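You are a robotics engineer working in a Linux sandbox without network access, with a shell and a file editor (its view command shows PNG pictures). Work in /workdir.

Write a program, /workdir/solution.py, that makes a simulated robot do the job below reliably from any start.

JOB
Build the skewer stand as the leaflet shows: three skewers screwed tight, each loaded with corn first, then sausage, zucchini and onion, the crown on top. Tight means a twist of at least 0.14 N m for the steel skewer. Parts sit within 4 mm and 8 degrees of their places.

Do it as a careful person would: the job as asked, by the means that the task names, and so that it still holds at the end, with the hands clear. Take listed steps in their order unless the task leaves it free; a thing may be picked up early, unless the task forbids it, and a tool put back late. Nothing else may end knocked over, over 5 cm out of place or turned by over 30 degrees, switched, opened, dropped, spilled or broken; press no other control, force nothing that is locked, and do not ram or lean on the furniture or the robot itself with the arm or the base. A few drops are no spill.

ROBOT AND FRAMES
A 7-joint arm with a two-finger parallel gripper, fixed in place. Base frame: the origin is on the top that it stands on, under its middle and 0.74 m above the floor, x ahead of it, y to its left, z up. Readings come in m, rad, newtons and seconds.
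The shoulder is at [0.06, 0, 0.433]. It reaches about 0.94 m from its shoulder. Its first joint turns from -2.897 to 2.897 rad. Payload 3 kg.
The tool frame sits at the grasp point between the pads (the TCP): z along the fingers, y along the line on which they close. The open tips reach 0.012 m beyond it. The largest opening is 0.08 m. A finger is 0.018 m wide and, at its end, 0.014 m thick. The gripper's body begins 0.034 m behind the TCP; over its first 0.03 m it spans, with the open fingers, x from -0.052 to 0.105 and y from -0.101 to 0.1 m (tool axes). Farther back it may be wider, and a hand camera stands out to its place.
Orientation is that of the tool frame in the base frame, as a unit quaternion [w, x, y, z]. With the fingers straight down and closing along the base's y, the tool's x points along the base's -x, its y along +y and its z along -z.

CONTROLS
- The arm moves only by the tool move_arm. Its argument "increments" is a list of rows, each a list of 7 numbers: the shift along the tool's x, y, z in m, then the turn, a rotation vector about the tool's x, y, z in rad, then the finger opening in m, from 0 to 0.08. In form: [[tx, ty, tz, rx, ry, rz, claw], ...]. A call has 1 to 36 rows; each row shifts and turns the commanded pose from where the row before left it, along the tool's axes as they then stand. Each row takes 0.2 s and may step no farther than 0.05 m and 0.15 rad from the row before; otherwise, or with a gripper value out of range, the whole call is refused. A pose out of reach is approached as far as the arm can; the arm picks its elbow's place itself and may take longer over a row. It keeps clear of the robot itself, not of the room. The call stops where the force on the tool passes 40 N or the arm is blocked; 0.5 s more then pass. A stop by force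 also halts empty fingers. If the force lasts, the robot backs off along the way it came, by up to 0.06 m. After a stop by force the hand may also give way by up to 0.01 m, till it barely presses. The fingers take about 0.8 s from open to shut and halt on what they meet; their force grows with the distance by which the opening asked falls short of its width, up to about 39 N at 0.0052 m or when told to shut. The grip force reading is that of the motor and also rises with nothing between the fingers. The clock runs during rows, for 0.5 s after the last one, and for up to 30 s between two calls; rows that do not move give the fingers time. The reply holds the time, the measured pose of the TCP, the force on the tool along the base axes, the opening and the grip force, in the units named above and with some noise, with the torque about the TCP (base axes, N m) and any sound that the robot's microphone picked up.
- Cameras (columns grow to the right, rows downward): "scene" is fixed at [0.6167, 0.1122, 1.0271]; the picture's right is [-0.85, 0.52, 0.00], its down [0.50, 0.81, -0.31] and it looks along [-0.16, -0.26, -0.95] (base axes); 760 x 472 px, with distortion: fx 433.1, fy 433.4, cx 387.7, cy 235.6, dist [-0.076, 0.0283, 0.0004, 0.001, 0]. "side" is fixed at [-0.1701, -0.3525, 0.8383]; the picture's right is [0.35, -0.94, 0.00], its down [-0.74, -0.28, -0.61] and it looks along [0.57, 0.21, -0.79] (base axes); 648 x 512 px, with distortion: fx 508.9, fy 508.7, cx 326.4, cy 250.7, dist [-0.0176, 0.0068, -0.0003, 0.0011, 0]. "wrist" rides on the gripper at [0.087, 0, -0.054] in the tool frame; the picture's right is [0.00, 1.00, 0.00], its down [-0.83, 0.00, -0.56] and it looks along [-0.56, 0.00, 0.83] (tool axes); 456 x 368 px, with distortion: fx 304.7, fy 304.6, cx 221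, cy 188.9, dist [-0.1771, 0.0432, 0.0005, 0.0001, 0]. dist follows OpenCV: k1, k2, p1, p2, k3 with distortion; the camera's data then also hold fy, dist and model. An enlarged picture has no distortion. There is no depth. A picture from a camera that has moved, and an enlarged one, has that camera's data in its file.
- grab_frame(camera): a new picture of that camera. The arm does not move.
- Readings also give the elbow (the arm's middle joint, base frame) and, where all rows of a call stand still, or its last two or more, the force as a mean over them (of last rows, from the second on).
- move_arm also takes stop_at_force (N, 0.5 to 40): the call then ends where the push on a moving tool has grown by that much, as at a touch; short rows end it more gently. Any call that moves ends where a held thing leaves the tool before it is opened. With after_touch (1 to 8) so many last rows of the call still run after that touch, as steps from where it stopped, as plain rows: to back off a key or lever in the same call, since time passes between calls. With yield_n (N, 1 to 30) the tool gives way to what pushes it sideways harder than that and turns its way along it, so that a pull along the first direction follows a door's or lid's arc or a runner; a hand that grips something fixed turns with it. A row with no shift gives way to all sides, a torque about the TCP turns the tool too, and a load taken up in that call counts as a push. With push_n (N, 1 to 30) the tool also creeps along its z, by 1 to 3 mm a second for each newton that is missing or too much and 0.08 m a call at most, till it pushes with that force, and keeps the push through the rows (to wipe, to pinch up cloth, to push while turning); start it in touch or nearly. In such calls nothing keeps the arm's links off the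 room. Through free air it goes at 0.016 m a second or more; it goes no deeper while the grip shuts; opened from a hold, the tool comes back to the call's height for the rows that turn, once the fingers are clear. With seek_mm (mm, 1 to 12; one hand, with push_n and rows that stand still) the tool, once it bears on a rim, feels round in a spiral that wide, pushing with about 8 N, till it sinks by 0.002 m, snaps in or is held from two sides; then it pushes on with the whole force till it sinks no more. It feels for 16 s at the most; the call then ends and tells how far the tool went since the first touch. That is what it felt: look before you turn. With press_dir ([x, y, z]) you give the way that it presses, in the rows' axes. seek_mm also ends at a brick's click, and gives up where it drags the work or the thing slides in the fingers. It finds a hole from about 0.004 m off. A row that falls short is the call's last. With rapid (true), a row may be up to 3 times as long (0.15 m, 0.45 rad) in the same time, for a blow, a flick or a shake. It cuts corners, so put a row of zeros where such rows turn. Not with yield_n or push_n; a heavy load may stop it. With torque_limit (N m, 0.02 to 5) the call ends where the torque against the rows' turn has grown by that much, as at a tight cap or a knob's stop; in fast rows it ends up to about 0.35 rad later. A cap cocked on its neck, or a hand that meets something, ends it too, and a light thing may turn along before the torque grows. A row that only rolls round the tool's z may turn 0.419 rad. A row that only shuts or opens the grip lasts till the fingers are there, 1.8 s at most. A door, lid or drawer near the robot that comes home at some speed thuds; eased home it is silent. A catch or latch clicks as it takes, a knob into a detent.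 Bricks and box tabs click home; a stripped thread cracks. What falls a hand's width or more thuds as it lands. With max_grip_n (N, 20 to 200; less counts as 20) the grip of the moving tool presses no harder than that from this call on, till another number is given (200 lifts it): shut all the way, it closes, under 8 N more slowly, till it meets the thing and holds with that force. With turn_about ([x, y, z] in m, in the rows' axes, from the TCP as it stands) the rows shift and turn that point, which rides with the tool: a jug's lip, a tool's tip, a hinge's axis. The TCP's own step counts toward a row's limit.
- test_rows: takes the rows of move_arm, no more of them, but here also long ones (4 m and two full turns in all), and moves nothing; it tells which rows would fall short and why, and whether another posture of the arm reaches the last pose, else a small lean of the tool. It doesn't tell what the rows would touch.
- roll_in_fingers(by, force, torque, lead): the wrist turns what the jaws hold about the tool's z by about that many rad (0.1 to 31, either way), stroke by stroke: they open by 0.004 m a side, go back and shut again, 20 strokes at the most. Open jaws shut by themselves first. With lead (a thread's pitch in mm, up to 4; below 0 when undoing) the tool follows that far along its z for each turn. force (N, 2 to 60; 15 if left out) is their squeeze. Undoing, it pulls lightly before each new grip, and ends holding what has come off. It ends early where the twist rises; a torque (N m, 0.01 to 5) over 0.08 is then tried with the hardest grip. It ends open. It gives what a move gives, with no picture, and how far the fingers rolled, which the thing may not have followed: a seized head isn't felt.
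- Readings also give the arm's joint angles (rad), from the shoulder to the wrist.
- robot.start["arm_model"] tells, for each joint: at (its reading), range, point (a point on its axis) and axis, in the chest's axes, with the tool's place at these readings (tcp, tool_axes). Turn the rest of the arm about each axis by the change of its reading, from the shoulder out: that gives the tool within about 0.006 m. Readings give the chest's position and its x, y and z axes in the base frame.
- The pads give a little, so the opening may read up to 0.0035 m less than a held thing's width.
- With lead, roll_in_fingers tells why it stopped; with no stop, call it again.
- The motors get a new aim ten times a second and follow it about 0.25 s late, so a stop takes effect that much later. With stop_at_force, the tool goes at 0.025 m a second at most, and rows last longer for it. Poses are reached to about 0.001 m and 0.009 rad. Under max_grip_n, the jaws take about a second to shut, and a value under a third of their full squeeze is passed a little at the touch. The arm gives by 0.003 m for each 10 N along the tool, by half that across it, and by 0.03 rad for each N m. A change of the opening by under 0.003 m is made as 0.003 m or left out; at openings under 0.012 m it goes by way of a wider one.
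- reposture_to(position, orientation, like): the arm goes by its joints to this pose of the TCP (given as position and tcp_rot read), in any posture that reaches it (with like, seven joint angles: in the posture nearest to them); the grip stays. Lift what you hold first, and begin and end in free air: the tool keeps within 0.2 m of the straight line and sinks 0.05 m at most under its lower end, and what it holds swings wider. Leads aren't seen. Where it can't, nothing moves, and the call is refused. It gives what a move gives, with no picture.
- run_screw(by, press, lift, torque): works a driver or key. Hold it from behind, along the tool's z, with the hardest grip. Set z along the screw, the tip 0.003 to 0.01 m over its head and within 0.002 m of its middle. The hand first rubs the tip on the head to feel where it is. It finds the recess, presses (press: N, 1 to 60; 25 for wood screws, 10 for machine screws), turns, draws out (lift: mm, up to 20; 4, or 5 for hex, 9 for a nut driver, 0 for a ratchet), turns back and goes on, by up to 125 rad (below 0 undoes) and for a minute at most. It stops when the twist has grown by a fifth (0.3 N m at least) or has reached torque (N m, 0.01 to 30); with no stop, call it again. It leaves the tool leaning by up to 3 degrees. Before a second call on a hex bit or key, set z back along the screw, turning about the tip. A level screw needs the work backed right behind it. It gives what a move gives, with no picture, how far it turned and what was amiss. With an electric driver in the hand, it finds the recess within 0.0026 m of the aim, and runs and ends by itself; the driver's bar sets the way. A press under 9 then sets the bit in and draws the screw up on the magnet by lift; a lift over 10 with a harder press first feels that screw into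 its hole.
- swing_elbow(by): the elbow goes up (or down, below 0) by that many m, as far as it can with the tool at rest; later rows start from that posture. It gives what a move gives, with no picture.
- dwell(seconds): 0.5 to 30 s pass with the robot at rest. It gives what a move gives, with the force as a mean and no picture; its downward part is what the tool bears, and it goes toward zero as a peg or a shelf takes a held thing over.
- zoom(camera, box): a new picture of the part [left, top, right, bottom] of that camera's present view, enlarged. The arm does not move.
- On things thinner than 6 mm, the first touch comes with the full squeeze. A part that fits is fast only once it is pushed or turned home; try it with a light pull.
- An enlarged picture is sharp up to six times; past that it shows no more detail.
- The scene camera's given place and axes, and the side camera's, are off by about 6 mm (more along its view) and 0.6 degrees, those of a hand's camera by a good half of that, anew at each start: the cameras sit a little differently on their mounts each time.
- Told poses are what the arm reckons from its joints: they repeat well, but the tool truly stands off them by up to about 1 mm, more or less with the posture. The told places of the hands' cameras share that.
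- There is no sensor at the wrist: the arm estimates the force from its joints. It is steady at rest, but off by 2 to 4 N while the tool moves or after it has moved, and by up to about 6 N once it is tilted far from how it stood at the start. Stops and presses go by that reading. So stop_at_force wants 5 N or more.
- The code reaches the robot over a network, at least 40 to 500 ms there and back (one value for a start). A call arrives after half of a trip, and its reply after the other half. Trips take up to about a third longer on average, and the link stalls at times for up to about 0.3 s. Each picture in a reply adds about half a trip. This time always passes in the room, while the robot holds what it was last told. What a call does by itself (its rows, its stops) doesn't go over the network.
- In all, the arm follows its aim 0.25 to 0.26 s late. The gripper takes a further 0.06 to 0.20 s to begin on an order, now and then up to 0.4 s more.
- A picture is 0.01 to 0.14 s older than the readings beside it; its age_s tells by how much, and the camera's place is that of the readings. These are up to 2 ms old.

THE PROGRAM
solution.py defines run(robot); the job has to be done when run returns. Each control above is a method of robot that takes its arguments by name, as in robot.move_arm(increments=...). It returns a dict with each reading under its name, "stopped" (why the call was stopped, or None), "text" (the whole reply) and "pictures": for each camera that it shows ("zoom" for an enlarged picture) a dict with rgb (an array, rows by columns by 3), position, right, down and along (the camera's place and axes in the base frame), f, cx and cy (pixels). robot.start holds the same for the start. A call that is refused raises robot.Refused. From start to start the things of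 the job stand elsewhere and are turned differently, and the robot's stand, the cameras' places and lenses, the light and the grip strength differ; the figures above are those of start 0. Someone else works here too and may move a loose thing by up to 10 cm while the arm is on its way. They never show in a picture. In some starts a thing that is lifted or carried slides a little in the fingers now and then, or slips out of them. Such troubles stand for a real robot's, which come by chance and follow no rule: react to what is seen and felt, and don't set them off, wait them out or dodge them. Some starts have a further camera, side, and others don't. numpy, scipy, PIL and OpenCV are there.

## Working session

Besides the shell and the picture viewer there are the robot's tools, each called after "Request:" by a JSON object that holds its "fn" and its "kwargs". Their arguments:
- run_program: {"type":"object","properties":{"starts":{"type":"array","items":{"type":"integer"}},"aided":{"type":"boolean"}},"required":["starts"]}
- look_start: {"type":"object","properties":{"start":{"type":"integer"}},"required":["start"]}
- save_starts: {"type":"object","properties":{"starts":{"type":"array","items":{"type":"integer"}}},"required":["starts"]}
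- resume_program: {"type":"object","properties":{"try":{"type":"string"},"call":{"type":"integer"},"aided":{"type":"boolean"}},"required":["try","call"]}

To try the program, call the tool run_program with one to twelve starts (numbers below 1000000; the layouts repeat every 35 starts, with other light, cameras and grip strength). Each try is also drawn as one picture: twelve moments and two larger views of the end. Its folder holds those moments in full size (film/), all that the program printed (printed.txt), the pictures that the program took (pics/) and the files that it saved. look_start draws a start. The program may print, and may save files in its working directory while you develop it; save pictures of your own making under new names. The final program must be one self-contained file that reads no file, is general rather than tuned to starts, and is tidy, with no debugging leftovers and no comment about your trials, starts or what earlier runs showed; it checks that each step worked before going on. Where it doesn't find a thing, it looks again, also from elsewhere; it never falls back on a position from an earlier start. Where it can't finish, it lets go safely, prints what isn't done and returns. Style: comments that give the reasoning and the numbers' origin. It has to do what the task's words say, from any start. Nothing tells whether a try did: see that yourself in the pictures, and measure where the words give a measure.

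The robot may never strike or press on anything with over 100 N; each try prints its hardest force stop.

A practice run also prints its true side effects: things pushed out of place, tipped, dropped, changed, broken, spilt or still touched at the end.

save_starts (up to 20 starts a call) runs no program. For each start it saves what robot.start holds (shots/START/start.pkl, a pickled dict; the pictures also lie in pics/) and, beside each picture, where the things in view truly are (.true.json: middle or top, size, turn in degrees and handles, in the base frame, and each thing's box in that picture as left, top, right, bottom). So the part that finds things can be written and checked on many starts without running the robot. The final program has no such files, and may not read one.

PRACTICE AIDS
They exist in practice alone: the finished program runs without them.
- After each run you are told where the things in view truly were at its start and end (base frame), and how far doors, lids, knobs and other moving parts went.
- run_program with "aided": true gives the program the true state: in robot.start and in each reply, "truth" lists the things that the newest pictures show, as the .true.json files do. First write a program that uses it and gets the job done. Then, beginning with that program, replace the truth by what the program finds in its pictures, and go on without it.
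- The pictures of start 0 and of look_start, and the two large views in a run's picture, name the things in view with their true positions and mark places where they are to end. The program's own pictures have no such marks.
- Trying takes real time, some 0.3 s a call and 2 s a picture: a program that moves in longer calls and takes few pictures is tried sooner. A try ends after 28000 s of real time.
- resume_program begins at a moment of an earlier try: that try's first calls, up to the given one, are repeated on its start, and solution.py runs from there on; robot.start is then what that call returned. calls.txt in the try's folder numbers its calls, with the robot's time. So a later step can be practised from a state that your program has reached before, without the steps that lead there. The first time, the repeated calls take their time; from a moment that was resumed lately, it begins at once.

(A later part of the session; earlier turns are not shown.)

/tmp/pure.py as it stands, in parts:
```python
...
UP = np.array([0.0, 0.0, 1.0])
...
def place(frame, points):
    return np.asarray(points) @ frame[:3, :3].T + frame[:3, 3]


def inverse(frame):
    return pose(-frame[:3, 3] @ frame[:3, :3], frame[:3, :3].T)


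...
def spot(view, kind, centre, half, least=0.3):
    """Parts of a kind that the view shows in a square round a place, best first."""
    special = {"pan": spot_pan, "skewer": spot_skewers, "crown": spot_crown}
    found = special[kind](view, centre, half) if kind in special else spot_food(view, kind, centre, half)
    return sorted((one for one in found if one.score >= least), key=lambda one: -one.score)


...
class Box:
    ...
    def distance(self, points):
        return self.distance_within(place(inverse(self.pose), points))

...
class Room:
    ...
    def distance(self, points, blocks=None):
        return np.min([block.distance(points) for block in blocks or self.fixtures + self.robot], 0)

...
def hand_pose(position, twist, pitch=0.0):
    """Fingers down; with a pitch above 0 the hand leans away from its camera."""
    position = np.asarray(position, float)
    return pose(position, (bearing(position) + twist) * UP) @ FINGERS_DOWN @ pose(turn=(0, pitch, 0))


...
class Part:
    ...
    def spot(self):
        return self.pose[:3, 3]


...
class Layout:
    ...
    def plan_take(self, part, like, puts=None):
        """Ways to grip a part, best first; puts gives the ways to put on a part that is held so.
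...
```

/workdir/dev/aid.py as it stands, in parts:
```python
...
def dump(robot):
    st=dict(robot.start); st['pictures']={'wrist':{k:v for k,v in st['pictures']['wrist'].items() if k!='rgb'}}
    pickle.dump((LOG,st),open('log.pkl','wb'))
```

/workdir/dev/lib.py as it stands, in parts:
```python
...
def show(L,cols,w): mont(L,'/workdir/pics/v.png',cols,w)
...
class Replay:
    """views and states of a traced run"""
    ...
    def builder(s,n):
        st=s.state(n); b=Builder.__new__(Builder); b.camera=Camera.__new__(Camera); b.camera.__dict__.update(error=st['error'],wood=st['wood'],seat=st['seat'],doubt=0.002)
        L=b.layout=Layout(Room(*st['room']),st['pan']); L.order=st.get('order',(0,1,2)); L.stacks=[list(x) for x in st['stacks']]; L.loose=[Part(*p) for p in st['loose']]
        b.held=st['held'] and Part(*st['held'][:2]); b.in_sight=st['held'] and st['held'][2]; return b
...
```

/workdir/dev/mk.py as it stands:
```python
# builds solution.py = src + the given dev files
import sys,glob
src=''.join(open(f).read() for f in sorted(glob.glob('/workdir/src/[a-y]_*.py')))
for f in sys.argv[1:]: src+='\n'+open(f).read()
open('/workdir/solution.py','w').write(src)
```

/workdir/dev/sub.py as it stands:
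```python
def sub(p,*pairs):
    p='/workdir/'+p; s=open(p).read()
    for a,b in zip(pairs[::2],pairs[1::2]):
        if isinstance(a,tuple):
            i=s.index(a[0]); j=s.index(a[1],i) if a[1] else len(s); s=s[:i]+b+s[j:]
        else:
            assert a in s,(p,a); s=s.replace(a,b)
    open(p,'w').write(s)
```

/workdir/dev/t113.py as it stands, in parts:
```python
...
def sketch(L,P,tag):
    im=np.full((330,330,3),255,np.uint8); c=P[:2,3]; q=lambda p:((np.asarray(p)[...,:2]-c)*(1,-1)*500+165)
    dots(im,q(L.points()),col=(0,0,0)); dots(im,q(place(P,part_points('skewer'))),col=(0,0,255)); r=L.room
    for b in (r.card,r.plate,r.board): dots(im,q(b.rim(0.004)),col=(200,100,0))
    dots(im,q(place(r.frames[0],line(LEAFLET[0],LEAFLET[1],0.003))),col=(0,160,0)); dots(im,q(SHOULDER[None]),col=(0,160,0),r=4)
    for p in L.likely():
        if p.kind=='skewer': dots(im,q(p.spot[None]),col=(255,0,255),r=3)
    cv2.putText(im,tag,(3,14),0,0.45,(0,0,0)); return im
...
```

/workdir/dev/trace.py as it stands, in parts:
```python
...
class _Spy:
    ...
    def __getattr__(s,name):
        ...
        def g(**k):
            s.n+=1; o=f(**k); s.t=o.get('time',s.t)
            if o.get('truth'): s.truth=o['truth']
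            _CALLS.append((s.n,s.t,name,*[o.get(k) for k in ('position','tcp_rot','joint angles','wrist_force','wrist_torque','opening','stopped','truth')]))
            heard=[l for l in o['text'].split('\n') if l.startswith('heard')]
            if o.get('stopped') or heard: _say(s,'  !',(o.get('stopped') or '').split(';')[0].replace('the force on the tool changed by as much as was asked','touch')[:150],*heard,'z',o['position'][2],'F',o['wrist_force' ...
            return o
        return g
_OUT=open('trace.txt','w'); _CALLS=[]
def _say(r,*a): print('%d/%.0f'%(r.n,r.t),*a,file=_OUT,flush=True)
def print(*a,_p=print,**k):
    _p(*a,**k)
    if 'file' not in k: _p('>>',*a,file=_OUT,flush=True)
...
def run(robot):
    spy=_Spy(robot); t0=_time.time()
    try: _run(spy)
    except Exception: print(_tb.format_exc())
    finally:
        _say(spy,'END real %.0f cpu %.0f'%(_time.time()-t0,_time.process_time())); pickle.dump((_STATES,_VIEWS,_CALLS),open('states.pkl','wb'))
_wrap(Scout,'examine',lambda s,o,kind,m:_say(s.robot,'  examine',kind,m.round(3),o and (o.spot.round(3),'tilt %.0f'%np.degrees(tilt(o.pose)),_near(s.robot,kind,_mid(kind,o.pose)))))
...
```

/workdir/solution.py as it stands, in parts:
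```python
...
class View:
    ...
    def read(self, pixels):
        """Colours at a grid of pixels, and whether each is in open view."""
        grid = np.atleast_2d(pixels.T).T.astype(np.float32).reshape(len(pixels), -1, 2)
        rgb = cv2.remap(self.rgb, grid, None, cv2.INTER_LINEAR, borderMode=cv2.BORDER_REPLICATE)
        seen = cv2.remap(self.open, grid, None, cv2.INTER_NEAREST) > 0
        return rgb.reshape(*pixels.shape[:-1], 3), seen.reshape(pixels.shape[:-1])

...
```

```bash
cd /workdir && python3 - <<'E'
import sys; sys.path.insert(0,'dev')
from sub import sub
sub('dev/trace.py',
"            s.n+=1; o=f(**k); s.t=o.get('time',s.t)\n",
"""            s.n+=1
            try: o=f(**k)
            except s.Refused as e:
                _FULL.append((name,k,str(e))); raise
            s.t=o.get('time',s.t); _FULL.append((name,k,_lean(o)))
""",
"_OUT=open('trace.txt','w'); _CALLS=[]\n",
"""_OUT=open('trace.txt','w'); _CALLS=[]; _FULL=[]
def _lean(o): return {k:({c:{a:b for a,b in p.items() if a!='rgb'} for c,p in v.items()} if k=='pictures' else v) for k,v in o.items() if k!='truth'}
""",
"pickle.dump((_STATES,_VIEWS,_CALLS),open('states.pkl','wb'))","pickle.dump((_STATES,_VIEWS,_CALLS),open('states.pkl','wb')); pickle.dump((_lean(robot.start),_FULL),open('full.pkl','wb'))")
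E
python3 dev/mk.py dev/trace.py && cp -r src src_073 && python3 -c "import ast;ast.parse(open('solution.py').read())" && ls runs/072_start136/pics | head -5 && head -5 runs/072_start136/calls.txt
```

```text
000_scene.json
000_scene.png
000_side.json
000_side.png
000_wrist.json
1 1.2 s move_arm
2 3.9 s reposture_to
3 4.7 s move_arm
4 4.8 s grab_frame
5 6.6 s reposture_to
```

Request:
{"fn": "run_program", "kwargs": {"starts": [148,149,150,151,152,153,154,155,156,157,158,159], "aided": true}}

```text
start 148: the program ran to its end; ended at 1148 s after 654 calls; force stops 0; side effects: none; picture: runs/073_start148/film.png
truly, at the start (base frame, m): skewer pan middle [0.289, 0.331, 0.013], turned -92.0 degrees; corn wheel middle [0.281, 0.576, 0.023], turned -11.0 degrees; sausage slice middle [0.139, 0.598, 0.013], turned -38.0 degrees; zucchini slice middle [0.435, 0.728, 0.011], turned -8.0 degrees; onion slice middle [0.143, 0.684, 0.012], turned 34.0 degrees; corn wheel middle [0.313, 0.504, 0.023], turned -83.0 degrees; sausage slice middle [0.314, 0.733, 0.013], turned 137.0 degrees; zucchini slice middle [0.055, 0.601, 0.011], turned 5.0 degrees; onion slice middle [0.438, 0.601, 0.021], turned -59.0 degrees; corn wheel middle [0.086, 0.507, 0.014], turned 0.0 degrees; sausage slice middle [0.43, 0.329, 0.013], turned -61.0 degrees; zucchini slice middle [0.076, 0.389, 0.011], turned 105.0 degrees; onion slice middle [0.409, 0.472, 0.021], turned 126.0 degrees; skewer crown middle [0.229, 0.107, 0.017], turned -93.0 degrees; steel skewer middle [0.422, 0.182, 0.078], turned -107.0 degrees; steel skewer middle [0.354, 0.053, 0.078], turned -85.0 degrees
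truly, at the end (base frame, m): skewer pan middle [0.285, 0.332, 0.013], turned -92.0 degrees; corn wheel middle [0.338, 0.33, 0.046], turned 107.0 degrees; sausage slice middle [0.339, 0.329, 0.073], turned 95.0 degrees; zucchini slice middle [0.277, 0.368, 0.097], turned 112.0 degrees; onion slice middle [0.277, 0.369, 0.12], turned -84.0 degrees; corn wheel middle [0.274, 0.296, 0.046], turned -137.0 degrees; sausage slice middle [0.278, 0.368, 0.073], turned -135.0 degrees; zucchini slice middle [0.339, 0.33, 0.097], turned 115.0 degrees; onion slice middle [0.338, 0.329, 0.12], turned 33.0 degrees; corn wheel middle [0.277, 0.369, 0.046], turned 13.0 degrees; sausage slice middle [0.275, 0.295, 0.073], turned -26.0 degrees; zucchini slice middle [0.275, 0.296, 0.097], turned 34.0 degrees; onion slice middle [0.274, 0.295, 0.12], turned 3.0 degrees; skewer crown middle [0.307, 0.331, 0.149], turned -92.0 degrees; steel skewer middle [0.274, 0.296, 0.092], turned 85.0 degrees; steel skewer middle [0.277, 0.368, 0.092], turned 77.0 degrees
Try 1 to put corn on skewer 3 failed: the corn does not look as it should
Try 2 to put corn on skewer 3 failed: stopped in row 4: the held thing left the tool; the commanded pose is now the measured one
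Try 1 to put onion on skewer 3 failed: the onion has slid in the fingers
Try 2 to put onion on skewer 3 failed: stopped in row 6: the held thing left the tool; the commanded pose is now the measured one
The stand is built.

start 149: the program ran to its end; ended at 1140 s after 590 calls; force stops 0; side effects: none; picture: runs/073_start149/film.png
truly, at the start (base frame, m): skewer pan middle [0.32, -0.313, 0.013], turned -169.0 degrees; corn wheel middle [0.628, -0.225, 0.023], turned 180.0 degrees; sausage slice middle [0.729, -0.353, 0.013], turned 123.0 degrees; zucchini slice middle [0.642, -0.116, 0.011], turned -27.0 degrees; onion slice middle [0.621, -0.476, 0.021], turned -65.0 degrees; corn wheel middle [0.5, -0.299, 0.023], turned -89.0 degrees; sausage slice middle [0.385, -0.461, 0.013], turned -109.0 degrees; zucchini slice middle [0.541, -0.113, 0.011], turned 71.0 degrees; onion slice middle [0.553, -0.445, 0.021], turned -89.0 degrees; corn wheel middle [0.467, -0.198, 0.023], turned -180.0 degrees; sausage slice middle [0.495, -0.441, 0.022], turned -151.0 degrees; zucchini slice middle [0.707, -0.463, 0.011], turned 176.0 degrees; onion slice middle [0.56, -0.236, 0.021], turned 94.0 degrees; skewer crown middle [0.143, -0.276, 0.017], turned 173.0 degrees; steel skewer middle [0.176, -0.417, 0.078], turned 156.0 degrees; steel skewer middle [0.115, -0.403, 0.078], turned -164.0 degrees
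truly, at the end (base frame, m): skewer pan middle [0.32, -0.31, 0.013], turned -168.0 degrees; corn wheel middle [0.354, -0.294, 0.046], turned 34.0 degrees; sausage slice middle [0.354, -0.293, 0.073], turned -136.0 degrees; zucchini slice middle [0.331, -0.361, 0.097], turned -2.0 degrees; onion slice middle [0.353, -0.293, 0.12], turned -98.0 degrees; corn wheel middle [0.283, -0.308, 0.046], turned -18.0 degrees; sausage slice middle [0.283, -0.308, 0.073], turned -37.0 degrees; zucchini slice middle [0.282, -0.307, 0.097], turned 7.0 degrees; onion slice middle [0.33, -0.362, 0.12], turned -19.0 degrees; corn wheel middle [0.33, -0.361, 0.046], turned -71.0 degrees; sausage slice middle [0.331, -0.362, 0.073], turned -6.0 degrees; zucchini slice middle [0.354, -0.293, 0.097], turned -46.0 degrees; onion slice middle [0.282, -0.307, 0.12], turned -45.0 degrees; skewer crown middle [0.324, -0.331, 0.149], turned -168.0 degrees; steel skewer middle [0.282, -0.308, 0.092], turned -41.0 degrees; steel skewer middle [0.331, -0.362, 0.092], turned -10.0 degrees
Try 1 to put onion on skewer 2 failed: stopped in row 19: the held thing left the tool; the commanded pose is now the measured one
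The stand is built.

start 150: the program ran to its end; ended at 978 s after 549 calls; force stops 0; side effects: none; picture: runs/073_start150/film.png
truly, at the start (base frame, m): skewer pan middle [0.344, -0.277, 0.013], turned -178.0 degrees; corn wheel middle [0.602, -0.073, 0.014], turned -136.0 degrees; sausage slice middle [0.376, -0.409, 0.013], turned -92.0 degrees; zucchini slice middle [0.705, -0.192, 0.011], turned 113.0 degrees; onion slice middle [0.669, -0.509, 0.012], turned 5.0 degrees; corn wheel middle [0.606, -0.152, 0.023], turned -95.0 degrees; sausage slice middle [0.621, -0.329, 0.022], turned 60.0 degrees; zucchini slice middle [0.72, -0.304, 0.011], turned 83.0 degrees; onion slice middle [0.494, -0.087, 0.012], turned 22.0 degrees; corn wheel middle [0.382, -0.097, 0.014], turned -57.0 degrees; sausage slice middle [0.605, -0.481, 0.013], turned -65.0 degrees; zucchini slice middle [0.597, -0.221, 0.02], turned -25.0 degrees; onion slice middle [0.529, -0.321, 0.021], turned -90.0 degrees; skewer crown middle [0.113, -0.178, 0.017], turned -156.0 degrees; steel skewer middle [0.202, -0.4, 0.078], turned -165.0 degrees; steel skewer middle [0.134, -0.356, 0.078], turned -152.0 degrees
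truly, at the end (base frame, m): skewer pan middle [0.345, -0.276, 0.013], turned -178.0 degrees; corn wheel middle [0.38, -0.266, 0.046], turned -74.0 degrees; sausage slice middle [0.308, -0.267, 0.073], turned -29.0 degrees; zucchini slice middle [0.347, -0.33, 0.097], turned -156.0 degrees; onion slice middle [0.381, -0.266, 0.12], turned 75.0 degrees; corn wheel middle [0.346, -0.329, 0.046], turned 63.0 degrees; sausage slice middle [0.346, -0.33, 0.073], turned -179.0 degrees; zucchini slice middle [0.381, -0.266, 0.097], turned -176.0 degrees; onion slice middle [0.347, -0.33, 0.12], turned -22.0 degrees; corn wheel middle [0.307, -0.267, 0.046], turned -75.0 degrees; sausage slice middle [0.381, -0.266, 0.073], turned -116.0 degrees; zucchini slice middle [0.308, -0.268, 0.097], turned 13.0 degrees; onion slice middle [0.308, -0.268, 0.12], turned 129.0 degrees; skewer crown middle [0.345, -0.298, 0.149], turned -178.0 degrees; steel skewer middle [0.308, -0.268, 0.092], turned 24.0 degrees; steel skewer middle [0.346, -0.33, 0.092], turned -90.0 degrees
The stand is built.

start 151: the program ran to its end; ended at 1095 s after 653 calls; force stops 0; side effects: none; picture: runs/073_start151/film.png
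truly, at the start (base frame, m): skewer pan middle [0.377, -0.297, 0.013], turned -176.0 degrees; corn wheel middle [0.748, -0.22, 0.014], turned 16.0 degrees; sausage slice middle [0.658, -0.517, 0.013], turned -176.0 degrees; zucchini slice middle [0.756, -0.293, 0.011], turned -93.0 degrees; onion slice middle [0.721, -0.384, 0.019], turned -2.0 degrees; corn wheel middle [0.52, -0.313, 0.023], turned -14.0 degrees; sausage slice middle [0.558, -0.092, 0.013], turned 5.0 degrees; zucchini slice middle [0.768, -0.133, 0.011], turned 49.0 degrees; onion slice middle [0.663, -0.244, 0.021], turned 106.0 degrees; corn wheel middle [0.608, -0.175, 0.023], turned -2.0 degrees; sausage slice middle [0.682, -0.083, 0.013], turned -56.0 degrees; zucchini slice middle [0.364, -0.113, 0.011], turned 59.0 degrees; onion slice middle [0.572, -0.242, 0.021], turned 7.0 degrees; skewer crown middle [0.153, -0.258, 0.017], turned 178.0 degrees; steel skewer middle [0.244, -0.341, 0.078], turned -156.0 degrees; steel skewer middle [0.24, -0.412, 0.078], turned -175.0 degrees
truly, at the end (base frame, m): skewer pan middle [0.377, -0.292, 0.013], turned -176.0 degrees; corn wheel middle [0.413, -0.279, 0.046], turned 162.0 degrees; sausage slice middle [0.381, -0.344, 0.073], turned 30.0 degrees; zucchini slice middle [0.381, -0.345, 0.097], turned -22.0 degrees; onion slice middle [0.412, -0.28, 0.12], turned 34.0 degrees; corn wheel middle [0.34, -0.284, 0.046], turned -48.0 degrees; sausage slice middle [0.34, -0.284, 0.073], turned -149.0 degrees; zucchini slice middle [0.412, -0.28, 0.097], turned 150.0 degrees; onion slice middle [0.381, -0.345, 0.12], turned -137.0 degrees; corn wheel middle [0.381, -0.344, 0.046], turned -42.0 degrees; sausage slice middle [0.412, -0.28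, 0.073], turned -30.0 degrees; zucchini slice middle [0.34, -0.285, 0.097], turned -96.0 degrees; onion slice middle [0.34, -0.285, 0.12], turned -154.0 degrees; skewer crown middle [0.379, -0.314, 0.149], turned -176.0 degrees; steel skewer middle [0.34, -0.285, 0.092], turned 58.0 degrees; steel skewer middle [0.413, -0.28, 0.092], turned 53.0 degrees
Try 1 to put corn on skewer 2 failed: stopped in row 4: the held thing left the tool; the commanded pose is now the measured one
Try 2 to put corn on skewer 2 failed: the corn does not look as it should
Try 1 to put sausage on skewer 2 failed: there is no way to reach the sausage
pull sausage [-0.0044  0.0598  0.    ]
The stand is built.

start 152: the program ran to its end; ended at 1609 s after 769 calls; force stops 0; side effects: none; picture: runs/073_start152/film.png
truly, at the start (base frame, m): skewer pan middle [0.33, -0.313, 0.013], turned 180.0 degrees; corn wheel middle [0.71, -0.151, 0.014], turned -156.0 degrees; sausage slice middle [0.727, -0.44, 0.013], turned -50.0 degrees; zucchini slice middle [0.552, -0.248, 0.02], turned -177.0 degrees; onion slice middle [0.472, -0.423, 0.021], turned 174.0 degrees; corn wheel middle [0.545, -0.011, 0.014], turned -147.0 degrees; sausage slice middle [0.33, -0.446, 0.013], turned 169.0 degrees; zucchini slice middle [0.395, -0.028, 0.011], turned 77.0 degrees; onion slice middle [0.603, -0.581, 0.012], turned 10.0 degrees; corn wheel middle [0.482, -0.225, 0.023], turned -100.0 degrees; sausage slice middle [0.735, -0.496, 0.013], turned -175.0 degrees; zucchini slice middle [0.48, -0.298, 0.02], turned -83.0 degrees; onion slice middle [0.717, -0.363, 0.012], turned 24.0 degrees; skewer crown middle [0.255, -0.113, 0.017], turned 10.0 degrees; steel skewer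 middle [0.199, -0.367, 0.078], turned 167.0 degrees; steel skewer middle [0.108, -0.366, 0.078], turned 160.0 degrees
truly, at the end (base frame, m): skewer pan middle [0.328, -0.307, 0.013], turned -179.0 degrees; corn wheel middle [0.365, -0.296, 0.046], turned 146.0 degrees; sausage slice middle [0.329, -0.36, 0.073], turned 35.0 degrees; zucchini slice middle [0.329, -0.36, 0.097], turned -55.0 degrees; onion slice middle [0.292, -0.298, 0.12], turned 93.0 degrees; corn wheel middle [0.329, -0.36, 0.046], turned -25.0 degrees; sausage slice middle [0.292, -0.298, 0.073], turned -151.0 degrees; zucchini slice middle [0.365, -0.296, 0.097], turned 109.0 degrees; onion slice middle [0.329, -0.36, 0.12], turned -123.0 degrees; corn wheel middle [0.292, -0.298, 0.046], turned -76.0 degrees; sausage slice middle [0.365, -0.297, 0.073], turned 105.0 degrees; zucchini slice middle [0.292, -0.299, 0.097], turned -140.0 degrees; onion slice middle [0.364, -0.296, 0.12], turned 146.0 degrees; skewer crown middle [0.32, -0.313, 0.149], turned 61.0 degrees; steel skewer middle [0.292, -0.298, 0.092], turned -132.0 degrees; steel skewer middle [0.365, -0.297, 0.092], turned -46.0 degrees
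Try 1 to screw on skewer 3 failed: stopped in row 17: the held thing left the tool; the commanded pose is now the measured one
pull onion [0.0018 0.06   0.    ]
Try 1 to put the crown on failed: the crown does not look as it should
The stand is built.

start 153: the program ran to its end; ended at 515 s after 304 calls; force stops 0; side effects: none; picture: runs/073_start153/film.png
truly, at the start (base frame, m): skewer pan middle [0.28, -0.313, 0.013], turned 180.0 degrees; corn wheel middle [0.578, -0.225, 0.023], turned 180.0 degrees; sausage slice middle [0.409, -0.343, 0.022], turned -83.0 degrees; zucchini slice middle [0.644, -0.573, 0.011], turned -176.0 degrees; onion slice middle [0.428, -0.222, 0.021], turned -33.0 degrees; corn wheel middle [0.35, -0.095, 0.014], turned -15.0 degrees; sausage slice middle [0.464, -0.463, 0.022], turned -17.0 degrees; zucchini slice middle [0.662, -0.169, 0.011], turned 37.0 degrees; onion slice middle [0.238, -0.455, 0.012], turned 7.0 degrees; corn wheel middle [0.67, -0.413, 0.014], turned -55.0 degrees; sausage slice middle [0.455, -0.118, 0.013], turned 64.0 degrees; zucchini slice middle [0.504, -0.242, 0.02], turned -70.0 degrees; onion slice middle [0.655, -0.298, 0.012], turned 115.0 degrees; skewer crown middle [0.119, -0.239, 0.017], turned 156.0 degrees; steel skewer middle [0.117, -0.43, 0.078], turned -162.0 degrees; steel skewer middle [0.057, -0.443, 0.078], turned -177.0 degrees
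truly, at the end (base frame, m): skewer pan middle [0.283, -0.313, 0.013], turned 178.0 degrees; corn wheel middle [0.578, -0.225, 0.023], turned 180.0 degrees; sausage slice middle [0.409, -0.343, 0.022], turned -83.0 degrees; zucchini slice middle [0.644, -0.573, 0.011], turned -176.0 degrees; onion slice middle [0.428, -0.222, 0.021], turned -33.0 degrees; corn wheel middle [0.35, -0.095, 0.014], turned -15.0 degrees; sausage slice middle [0.464, -0.463, 0.022], turned -17.0 degrees; zucchini slice middle [0.662, -0.169, 0.011], turned 37.0 degrees; onion slice middle [0.238, -0.455, 0.012], turned 7.0 degrees; corn wheel middle [0.67, -0.413, 0.014], turned -55.0 degrees; sausage slice middle [0.455, -0.118, 0.013], turned 64.0 degrees; zucchini slice middle [0.504, -0.242, 0.02], turned -70.0 degrees; onion slice middle [0.655, -0.298, 0.012], turned 115.0 degrees; skewer crown middle [0.119, -0.239, 0.017], turned 156.0 degrees; steel skewer middle [0.32, -0.304, 0.092], turned 77.0 degrees; steel skewer middle [0.247, -0.302, 0.092], turned -52.0 degrees
Try 1 to screw on skewer 3 failed: stopped in row 4: the held thing left the tool; the commanded pose is now the measured one
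Try 2 to screw on skewer 3 failed: there is no way to reach the skewer
Try 3 to screw on skewer 3 failed: there is no way to reach the skewer
Try 4 to screw on skewer 3 failed: there is no way to reach the skewer
Try 5 to screw on skewer 3 failed: there is no way to reach the skewer
Try 6 to screw on skewer 3 failed: there is no way to reach the skewer
Try 7 to screw on skewer 3 failed: there is no way to reach the skewer
Try 8 to screw on skewer 3 failed: there is no way to reach the skewer
Not done: screw on skewer 3, tighten skewer 3, put corn on skewer 1, put corn on skewer 2, put corn on skewer 3, put sausage on skewer 1, put sausage on skewer 2, put sausage on skewer 3, put zucchini on skewer 1, put zucchini on skewer 2, put zucchini on skewer 3, put onion on skewer 1, put onion on skewer 2, put onion on skewer 3, put the crown on.

start 154: the program ran to its end; ended at 1080 s after 572 calls; force stops 0; side effects: none; picture: runs/073_start154/film.png
truly, at the start (base frame, m): skewer pan middle [0.305, 0.389, 0.013], turned -91.0 degrees; corn wheel middle [0.482, 0.717, 0.014], turned -99.0 degrees; sausage slice middle [0.356, 0.669, 0.022], turned -40.0 degrees; zucchini slice middle [0.362, 0.776, 0.011], turned -57.0 degrees; onion slice middle [0.557, 0.633, 0.012], turned -177.0 degrees; corn wheel middle [0.06, 0.607, 0.014], turned 29.0 degrees; sausage slice middle [0.094, 0.456, 0.013], turned 117.0 degrees; zucchini slice middle [0.032, 0.701, 0.011], turned -20.0 degrees; onion slice middle [0.27, 0.601, 0.021], turned 148.0 degrees; corn wheel middle [0.175, 0.532, 0.023], turned -10.0 degrees; sausage slice middle [0.253, 0.723, 0.019], turned 142.0 degrees; zucchini slice middle [0.086, 0.373, 0.011], turned 115.0 degrees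; onion slice middle [0.395, 0.53, 0.021], turned 41.0 degrees; skewer crown middle [0.199, 0.156, 0.017], turned -110.0 degrees; steel skewer middle [0.396, 0.222, 0.078], turned -53.0 degrees; steel skewer middle [0.344, 0.162, 0.078], turned -104.0 degrees
truly, at the end (base frame, m): skewer pan middle [0.303, 0.39, 0.013], turned -91.0 degrees; corn wheel middle [0.293, 0.427, 0.046], turned 171.0 degrees; sausage slice middle [0.357, 0.39, 0.073], turned 108.0 degrees; zucchini slice middle [0.357, 0.389, 0.097], turned 24.0 degrees; onion slice middle [0.294, 0.427, 0.12], turned 123.0 degrees; corn wheel middle [0.357, 0.39, 0.046], turned 149.0 degrees; sausage slice middle [0.293, 0.354, 0.073], turned 59.0 degrees; zucchini slice middle [0.294, 0.426, 0.097], turned 31.0 degrees; onion slice middle [0.357, 0.389, 0.12], turned -92.0 degrees; corn wheel middle [0.293, 0.353, 0.046], turned -26.0 degrees; sausage slice middle [0.294, 0.427, 0.073], turned -107.0 degrees; zucchini slice middle [0.293, 0.354, 0.097], turned -13.0 degrees; onion slice middle [0.293, 0.354, 0.12], turned 85.0 degrees; skewer crown middle [0.325, 0.389, 0.149], turned -91.0 degrees; steel skewer middle [0.293, 0.354, 0.092], turned 171.0 degrees; steel skewer middle [0.357, 0.39, 0.092], turned -52.0 degrees
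pull onion [-0.0867  0.024   0.    ]
The stand is built.

start 155: the program ran to its end; ended at 1151 s after 564 calls; force stops 0; side effects: none; picture: runs/073_start155/film.png
truly, at the start (base frame, m): skewer pan middle [0.349, -0.094, 0.013], turned -134.0 degrees; corn wheel middle [0.583, -0.057, 0.023], turned -138.0 degrees; sausage slice middle [0.37, 0.116, 0.019], turned -148.0 degrees; zucchini slice middle [0.8, -0.018, 0.011], turned 23.0 degrees; onion slice middle [0.675, 0.138, 0.012], turned -149.0 degrees; corn wheel middle [0.327, 0.255, 0.014], turned -4.0 degrees; sausage slice middle [0.52, -0.014, 0.022], turned 96.0 degrees; zucchini slice middle [0.532, -0.111, 0.02], turned -25.0 degrees; onion slice middle [0.48, -0.163, 0.012], turned -133.0 degrees; corn wheel middle [0.524, 0.172, 0.023], turned -6.0 degrees; sausage slice middle [0.276, 0.036, 0.013], turned 50.0 degrees; zucchini slice middle [0.574, 0.246, 0.011], turned 26.0 degrees; onion slice middle [0.728, -0.103, 0.012], turned 165.0 degrees; skewer crown middle [0.158, -0.248, 0.017], turned -129.0 degrees; steel skewer middle [0.389, -0.239, 0.078], turned -153.0 degrees; steel skewer middle [0.298, -0.33, 0.078], turned -157.0 degrees
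truly, at the end (base frame, m): skewer pan middle [0.347, -0.092, 0.013], turned -134.0 degrees; corn wheel middle [0.315, -0.111, 0.046], turned 140.0 degrees; sausage slice middle [0.365, -0.059, 0.073], turned -175.0 degrees; zucchini slice middle [0.366, -0.059, 0.097], turned 108.0 degrees; onion slice middle [0.365, -0.059, 0.12], turned -119.0 degrees; corn wheel middle [0.365, -0.059, 0.046], turned -48.0 degrees; sausage slice middle [0.386, -0.129, 0.073], turned 82.0 degrees; zucchini slice middle [0.316, -0.112, 0.097], turned -98.0 degrees; onion slice middle [0.314, -0.111, 0.12], turned -86.0 degrees; corn wheel middle [0.385, -0.129, 0.046], turned -43.0 degrees; sausage slice middle [0.315, -0.111, 0.073], turned -9.0 degrees; zucchini slice middle [0.386, -0.129, 0.097], turned 117.0 degrees; onion slice middle [0.386, -0.128, 0.12], turned 61.0 degrees; skewer crown middle [0.357, -0.09, 0.149], turned -14.0 degrees; steel skewer middle [0.315, -0.111, 0.092], turned -114.0 degrees; steel skewer middle [0.386, -0.129, 0.092], turned -43.0 degrees
The stand is built.

start 156: the program ran to its end; ended at 1048 s after 584 calls; force stops 0; side effects: none; picture: runs/073_start156/film.png
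truly, at the start (base frame, m): skewer pan middle [0.345, 0.317, 0.013], turned -76.0 degrees; corn wheel middle [0.23, 0.655, 0.023], turned -89.0 degrees; sausage slice middle [0.393, 0.721, 0.013], turned 151.0 degrees; zucchini slice middle [0.286, 0.536, 0.02], turned 97.0 degrees; onion slice middle [0.377, 0.625, 0.021], turned 48.0 degrees; corn wheel middle [0.419, 0.527, 0.023], turned 165.0 degrees; sausage slice middle [0.357, 0.489, 0.022], turned -119.0 degrees; zucchini slice middle [0.16, 0.389, 0.011], turned 92.0 degrees; onion slice middle [0.546, 0.602, 0.012], turned -122.0 degrees; corn wheel middle [0.026, 0.422, 0.014], turned 79.0 degrees; sausage slice middle [0.272, 0.731, 0.013], turned 89.0 degrees; zucchini slice middle [0.072, 0.545, 0.011], turned 98.0 degrees; onion slice middle [0.48, 0.717, 0.012], turned 33.0 degrees; skewer crown middle [0.235, 0.105, 0.017], turned -109.0 degrees; steel skewer middle [0.425, 0.173, 0.078], turned -73.0 degrees; steel skewer middle [0.345, 0.05, 0.078], turned -84.0 degrees
truly, at the end (base frame, m): skewer pan middle [0.345, 0.319, 0.013], turned -75.0 degrees; corn wheel middle [0.327, 0.352, 0.046], turned 30.0 degrees; sausage slice middle [0.398, 0.333, 0.073], turned -155.0 degrees; zucchini slice middle [0.397, 0.332, 0.097], turned 120.0 degrees; onion slice middle [0.345, 0.281, 0.12], turned 131.0 degrees; corn wheel middle [0.346, 0.281, 0.046], turned -175.0 degrees; sausage slice middle [0.346, 0.281, 0.073], turned -62.0 degrees; zucchini slice middle [0.346, 0.282, 0.097], turned 38.0 degrees; onion slice middle [0.397, 0.333, 0.12], turned 120.0 degrees; corn wheel middle [0.397, 0.333, 0.046], turned -163.0 degrees; sausage slice middle [0.327, 0.352, 0.073], turned -150.0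 degrees; zucchini slice middle [0.327, 0.352, 0.097], turned -122.0 degrees; onion slice middle [0.327, 0.351, 0.12], turned 94.0 degrees; skewer crown middle [0.367, 0.325, 0.149], turned -75.0 degrees; steel skewer middle [0.345, 0.281, 0.092], turned 143.0 degrees; steel skewer middle [0.397, 0.333, 0.092], turned -16.0 degrees
Try 1 to put sausage on skewer 2 failed: the sausage does not look as it should
The stand is built.

start 157: the program ran to its end; ended at 1196 s after 572 calls; force stops 0; side effects: none; picture: runs/073_start157/film.png
truly, at the start (base frame, m): skewer pan middle [0.473, -0.004, 0.013], turned -126.0 degrees; corn wheel middle [0.792, 0.236, 0.014], turned 39.0 degrees; sausage slice middle [0.402, 0.216, 0.013], turned -137.0 degrees; zucchini slice middle [0.704, 0.305, 0.011], turned -138.0 degrees; onion slice middle [0.863, 0.132, 0.012], turned -110.0 degrees; corn wheel middle [0.628, 0.157, 0.023], turned -158.0 degrees; sausage slice middle [0.686, 0.085, 0.022], turned -21.0 degrees; zucchini slice middle [0.625, 0.377, 0.011], turned 29.0 degrees; onion slice middle [0.692, 0.2, 0.021], turned -19.0 degrees; corn wheel middle [0.331, 0.073, 0.014], turned -79.0 degrees; sausage slice middle [0.634, 0.058, 0.022], turned -47.0 degrees; zucchini slice middle [0.499, 0.35, 0.011], turned -31.0 degrees; onion slice middle [0.84, 0.015, 0.012], turned 154.0 degrees; skewer crown middle [0.32, -0.115, 0.017], turned -140.0 degrees; steel skewer middle [0.44, -0.165, 0.078], turned -156.0 degrees; steel skewer middle [0.365, -0.208, 0.078], turned -109.0 degrees
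truly, at the end (base frame, m): skewer pan middle [0.471, -0.002, 0.013], turned -126.0 degrees; corn wheel middle [0.485, 0.033, 0.046], turned 130.0 degrees; sausage slice middle [0.484, 0.033, 0.073], turned 6.0 degrees; zucchini slice middle [0.515, -0.034, 0.097], turned -39.0 degrees; onion slice middle [0.485, 0.034, 0.12], turned -42.0 degrees; corn wheel middle [0.515, -0.033, 0.046], turned -81.0 degrees; sausage slice middle [0.515, -0.033, 0.073], turned 56.0 degrees; zucchini slice middle [0.484, 0.033, 0.097], turned -90.0 degrees; onion slice middle [0.442, -0.026, 0.12], turned 58.0 degrees; corn wheel middle [0.442, -0.026, 0.046], turned -41.0 degrees; sausage slice middle [0.442, -0.026, 0.073], turned -31.0 degrees; zucchini slice middle [0.442, -0.026, 0.097], turned 29.0 degrees; onion slice middle [0.514, -0.034, 0.12], turned -116.0 degrees; skewer crown middle [0.488, -0.015, 0.149], turned -126.0 degrees; steel skewer middle [0.442, -0.026, 0.092], turned 25.0 degrees; steel skewer middle [0.514, -0.033, 0.092], turned -33.0 degrees
Try 1 to put corn on skewer 3 failed: the corn does not look as it should
The stand is built.

start 158: the program ran to its end; ended at 1518 s after 809 calls; force stops 0; side effects: none; picture: runs/073_start158/film.png
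truly, at the start (base frame, m): skewer pan middle [0.282, -0.305, 0.013], turned 176.0 degrees; corn wheel middle [0.414, -0.301, 0.023], turned -175.0 degrees; sausage slice middle [0.555, -0.575, 0.013], turned -146.0 degrees; zucchini slice middle [0.67, -0.339, 0.011], turned -65.0 degrees; onion slice middle [0.664, -0.234, 0.012], turned -12.0 degrees; corn wheel middle [0.335, -0.13, 0.014], turned -114.0 degrees; sausage slice middle [0.267, -0.445, 0.013], turned -26.0 degrees; zucchini slice middle [0.412, -0.115, 0.011], turned -5.0 degrees; onion slice middle [0.545, -0.47, 0.021], turned 134.0 degrees; corn wheel middle [0.592, -0.225, 0.023], turned -158.0 degrees; sausage slice middle [0.439, -0.237, 0.022], turned -174.0 degrees; zucchini slice middle [0.332, -0.454, 0.011], turned -174.0 degrees; onion slice middle [0.43, -0.446, 0.021], turned -49.0 degrees; skewer crown middle [0.122, -0.293, 0.017], turned 179.0 degrees; steel skewer middle [0.149, -0.449, 0.078], turned 176.0 degrees; steel skewer middle [0.076, -0.404, 0.078], turned -160.0 degrees
truly, at the end (base frame, m): skewer pan middle [0.269, -0.29, 0.013], turned -173.0 degrees; corn wheel middle [0.276, -0.342, 0.046], turned -99.0 degrees; sausage slice middle [0.304, -0.275, 0.073], turned 93.0 degrees; zucchini slice middle [0.304, -0.276, 0.097], turned -20.0 degrees; onion slice middle [0.304, -0.275, 0.12], turned -139.0 degrees; corn wheel middle [0.232, -0.284, 0.046], turned -114.0 degrees; sausage slice middle [0.232, -0.285, 0.073], turned 14.0 degrees; zucchini slice middle [0.276, -0.343, 0.097], turned -28.0 degrees; onion slice middle [0.276, -0.343, 0.12], turned 157.0 degrees; corn wheel middle [0.304, -0.275, 0.046], turned -51.0 degrees; sausage slice middle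 [0.275, -0.342, 0.073], turned 127.0 degrees; zucchini slice middle [0.232, -0.285, 0.097], turned 171.0 degrees; onion slice middle [0.232, -0.285, 0.12], turned -78.0 degrees; skewer crown middle [0.272, -0.312, 0.149], turned -173.0 degrees; steel skewer middle [0.232, -0.285, 0.092], turned -50.0 degrees; steel skewer middle [0.304, -0.276, 0.092], turned -73.0 degrees
draw [-0.0213  0.0212  0.    ] 0.03
Try 1 to make room round the pan failed: stopped in row 8: the force on the tool changed by as much as was asked; the commanded pose now lies on the row's line, as far along as the tool got
draw [-0.0213  0.0212  0.    ] 0.03
Try 1 to screw on skewer 2 failed: stopped in row 13: the held thing left the tool; the commanded pose is now the measured one
Try 2 to screw on skewer 2 failed: stopped in row 5: the held thing left the tool; the commanded pose is now the measured one
Try 1 to put corn on skewer 1 failed: stopped in row 5: the held thing left the tool; the commanded pose is now the measured one
Try 1 to put corn on skewer 3 failed: stopped in row 5: the held thing left the tool; the commanded pose is now the measured one
Try 1 to put sausage on skewer 3 failed: stopped in row 6: the held thing left the tool; the commanded pose is now the measured one
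The stand is built.

start 159: the program ran to its end; ended at 1037 s after 536 calls; force stops 0; side effects: none; picture: runs/073_start159/film.png
truly, at the start (base frame, m): skewer pan middle [0.48, 0.046, 0.013], turned -134.0 degrees; corn wheel middle [0.482, 0.436, 0.014], turned -111.0 degrees; sausage slice middle [0.615, 0.351, 0.022], turned 74.0 degrees; zucchini slice middle [0.654, 0.302, 0.02], turned -118.0 degrees; onion slice middle [0.639, 0.178, 0.021], turned -176.0 degrees; corn wheel middle [0.516, 0.339, 0.02], turned -18.0 degrees; sausage slice middle [0.57, 0.259, 0.022], turned -132.0 degrees; zucchini slice middle [0.697, 0.387, 0.011], turned 59.0 degrees; onion slice middle [0.82, 0.122, 0.012], turned -113.0 degrees; corn wheel middle [0.762, 0.326, 0.014], turned -58.0 degrees; sausage slice middle [0.623, 0.081, 0.022], turned 120.0 degrees; zucchini slice middle [0.41, 0.334, 0.011], turned 1.0 degrees; onion slice middle [0.394, 0.157, 0.012], turned -142.0 degrees; skewer crown middle [0.223, 0.031, 0.017], turned -120.0 degrees; steel skewer middle [0.422, -0.096, 0.078], turned -152.0 degrees; steel skewer middle [0.351, -0.132, 0.078], turned -149.0 degrees
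truly, at the end (base frame, m): skewer pan middle [0.474, 0.051, 0.013], turned -136.0 degrees; corn wheel middle [0.511, 0.012, 0.046], turned 9.0 degrees; sausage slice middle [0.493, 0.083, 0.073], turned 92.0 degrees; zucchini slice middle [0.511, 0.013, 0.097], turned -8.0 degrees; onion slice middle [0.511, 0.013, 0.12], turned -56.0 degrees; corn wheel middle [0.441, 0.032, 0.046], turned -147.0 degrees; sausage slice middle [0.511, 0.012, 0.073], turned -9.0 degrees; zucchini slice middle [0.493, 0.083, 0.097], turned -1.0 degrees; onion slice middle [0.493, 0.082, 0.12], turned -142.0 degrees; corn wheel middle [0.492, 0.083, 0.046], turned 77.0 degrees; sausage slice middle [0.441, 0.031, 0.073], turned 161.0 degrees; zucchini slice middle [0.441, 0.032, 0.097], turned -52.0 degrees; onion slice middle [0.441, 0.032, 0.12], turned -74.0 degrees; skewer crown middle [0.489, 0.035, 0.149], turned -136.0 degrees; steel skewer middle [0.441, 0.032, 0.092], turned -33.0 degrees; steel skewer middle [0.511, 0.012, 0.092], turned -82.0 degrees
The stand is built.
```

```bash
cd /workdir && sed -n '/SCREW_ON 2/,$p' runs/073_start153/trace.txt | head -24 | cut -c1-170; head -14 runs/073_start158/trace.txt | cut -c1-200; grep -B8 -A8 "no way to reach" runs/073_start151/trace.txt | cut -c1-150; cat > dev/t136.py <<'E'
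from t113 import *
R=Replay('073_start153'); I=[]
for n in (200,260):
    b=R.builder(n); L=b.layout
    for p in L.loose:
        if p.kind=='skewer': print(n,p.spot,p.belief,place(inverse(L.room.corner),p.spot),L.room.distance(p.spot[None]),[ (round(q.gap*1e3)) for q in L.plan_take(p,hand_pose(p.spot+0.3*UP,0))]); I.append(sketch(L,p.pose,str(n)))
for c in R.calls[150:]:
    for t in c[10] or []:
        if t['name']=='steel skewer' and t['centre'][2]<0.085: print(c[0],t['centre'],t['tilt'])
show(I,3,330)
E
cd dev && OMP_NUM_THREADS=1 python3 t136.py | uniq -f1
```

```text
193/404 SCREW_ON 2
198/411   locate 2 skewer True [-0.017 -0.445  0.   ] tilt 0 true-est [264.4 143.5  14. ] tilt 0
198/411   plan gap 30 lean 0.00 r 0.45 twist 62 q3 -0.57
202/418   ! stopped in row 4: the held thing left the tool z 0.1946 F [0.6, -1.3, 0.1]
>> Try 1 to screw on skewer 3 failed: stopped in row 4: the held thing left the tool; the commanded pose is now the measured one
211/434   elbow 0.42 -> 0.42 q3 -0.94 [ 0.1  0.  -0.1]
212/434   examine skewer [-0.016 -0.448  0.014] None
214/438   elbow 0.37 -> 0.38 q3 -0.89 [-0.4  0.   0. ]
221/447   follow_pan [0.4 0.1] -0.01 deg true-est [-0.7 -0.4  0. ] tilt 0
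221/447 SCREW_ON 2
>> Try 2 to screw on skewer 3 failed: there is no way to reach the skewer
234/458   follow_pan [-0.  -0.2] 0.06 deg true-est [-0.7 -0.2  0. ] tilt 0
234/458 SCREW_ON 2
>> Try 3 to screw on skewer 3 failed: there is no way to reach the skewer
247/469   follow_pan [0. 0.] -0.08 deg true-est [-0.7 -0.3  0. ] tilt 0
247/469 SCREW_ON 2
>> Try 4 to screw on skewer 3 failed: there is no way to reach the skewer
260/479   follow_pan [0.  0.1] 0.05 deg true-est [-0.7 -0.4  0. ] tilt 0
260/479 SCREW_ON 2
>> Try 5 to screw on skewer 3 failed: there is no way to reach the skewer
273/490   follow_pan [ 0.  -0.2] -0.03 deg true-est [-0.7 -0.2  0. ] tilt 0
273/490 SCREW_ON 2
>> Try 6 to screw on skewer 3 failed: there is no way to reach the skewer
286/502   follow_pan [-0.   0.1] 0.01 deg true-est [-0.7 -0.3  0. ] tilt 0
40/64   elbow 0.45 -> 0.13 q3 -0.49 [ 0.1 -0.1 -0.1]
57/91 surveyed; seat [ 1.7 -2.4  1. ] pan [ 0.2813 -0.3168] true-est [-0.   0.1  0. ] tilt 0 {'skewer': [1.0, 1.0, 0.7], 'corn': [1.0, 1.0, 1.0], 'sausage': [1.0, 1.0, 0.8], 'zucchini': [1.0, 1.0, 0.6
>> draw [-0.0213  0.0212  0.    ] 0.03
60/110   ! stopped in row 8: touch z 0.0266 F [-1.1, 1.9, 0.3]
>> Try 1 to make room round the pan failed: stopped in row 8: the force on the tool changed by as much as was asked; the commanded pose now lies on the row's line, as far along as the tool got
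70/122   follow_pan [ 0.3 -0.1] 0.03 deg true-est [-0.3  0.2  0. ] tilt 0
>> draw [-0.0213  0.0212  0.    ] 0.03
94/169   follow_pan [ 7.2 -7.9] 8.38 deg true-est [ 0.5 -0.1  0. ] tilt 0
94/169 SCREW_ON 0
99/177   locate 2 skewer True [ 0.148 -0.449  0.   ] tilt 0 true-est [ 1.2 -0.4  0. ] tilt 0
99/177   plan gap 30 lean 0.00 r 0.46 twist -4 q3 -0.14
106/189   held o 0.0057 ref-est [-0.2  0.2 -0. ] now-ref [0.  0.3 0. ] 0.0 deg s0.94 true-est [ 0.2  0.6 -0.1] tilt 0
111/196   ! stopped in row 14: touch z 0.153 F [0.0, 0.5, 1.4]
111/196   sink off [ 0.4 -0.3] -> [-0.1  0.4] z 0.0172
417/719   locate 2 sausage True [ 0.558 -0.091  0.   ] tilt 0 true-est [ 0.  -1.1  0. ] tilt 0
417/719   plan gap 30 lean 0.00 r 0.51 twist 138 q3 0.17
424/731   held o 0.0307 ref-est [0.2 0.2 0. ] now-ref [0.  0.  0.1] 0.4 deg s0.88 true-est [-0.9  0.3  0.5] tilt 0
426/738   ! stopped in row 20: touch z 0.1466 F [-0.7, -1.9, 1.0]
426/738   sink off [ 0.  -0.1] -> [ 0.8 -0.4] z 0.1308
430/742   in_place True looks 1 true-est [-1.2 -0.9  0. ] tilt 0
430/742 LOAD sausage 1
436/754   locate 2 sausage True [ 0.658 -0.516  0.   ] tilt 0 true-est [-0.2 -1.3  0. ] tilt 0
>> Try 1 to put sausage on skewer 2 failed: there is no way to reach the sausage
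445/767   follow_pan [-0.2 -0. ] -0.15 deg true-est [-0.  -1.1  0. ] tilt 0
445/767 LOAD sausage 1
>> pull sausage [-0.0044  0.0598  0.    ]
450/798   locate 2 sausage True [ 0.657 -0.516  0.   ] tilt 0 true-est [ 0.5 -0.6  0. ] tilt 0
450/798   plan gap 12 lean 0.22 r 0.79 twist 31 q3 -0.10
452/803   ! stopped in row 9: touch z 0.0345 F [-0.2, 0.5, 3.0]
452/803   sink off [ 0.  -0.1] -> [ 332.  -194.9] z 0.0190
457/812   elbow 0.45 -> 0.38 q3 -0.41 [ 0.4 -0.3  0.4]
200 [-0.0175 -0.4454  0.    ] 1.0 [0.245  0.7483 0.    ] [0.1038] [30, 30, 30, 30, 30, 30]
260 [-0.0161 -0.4485  0.    ] 1.0 [0.242  0.7469 0.    ] [0.101] [30, 30, 30, 30, 30, 30]
```

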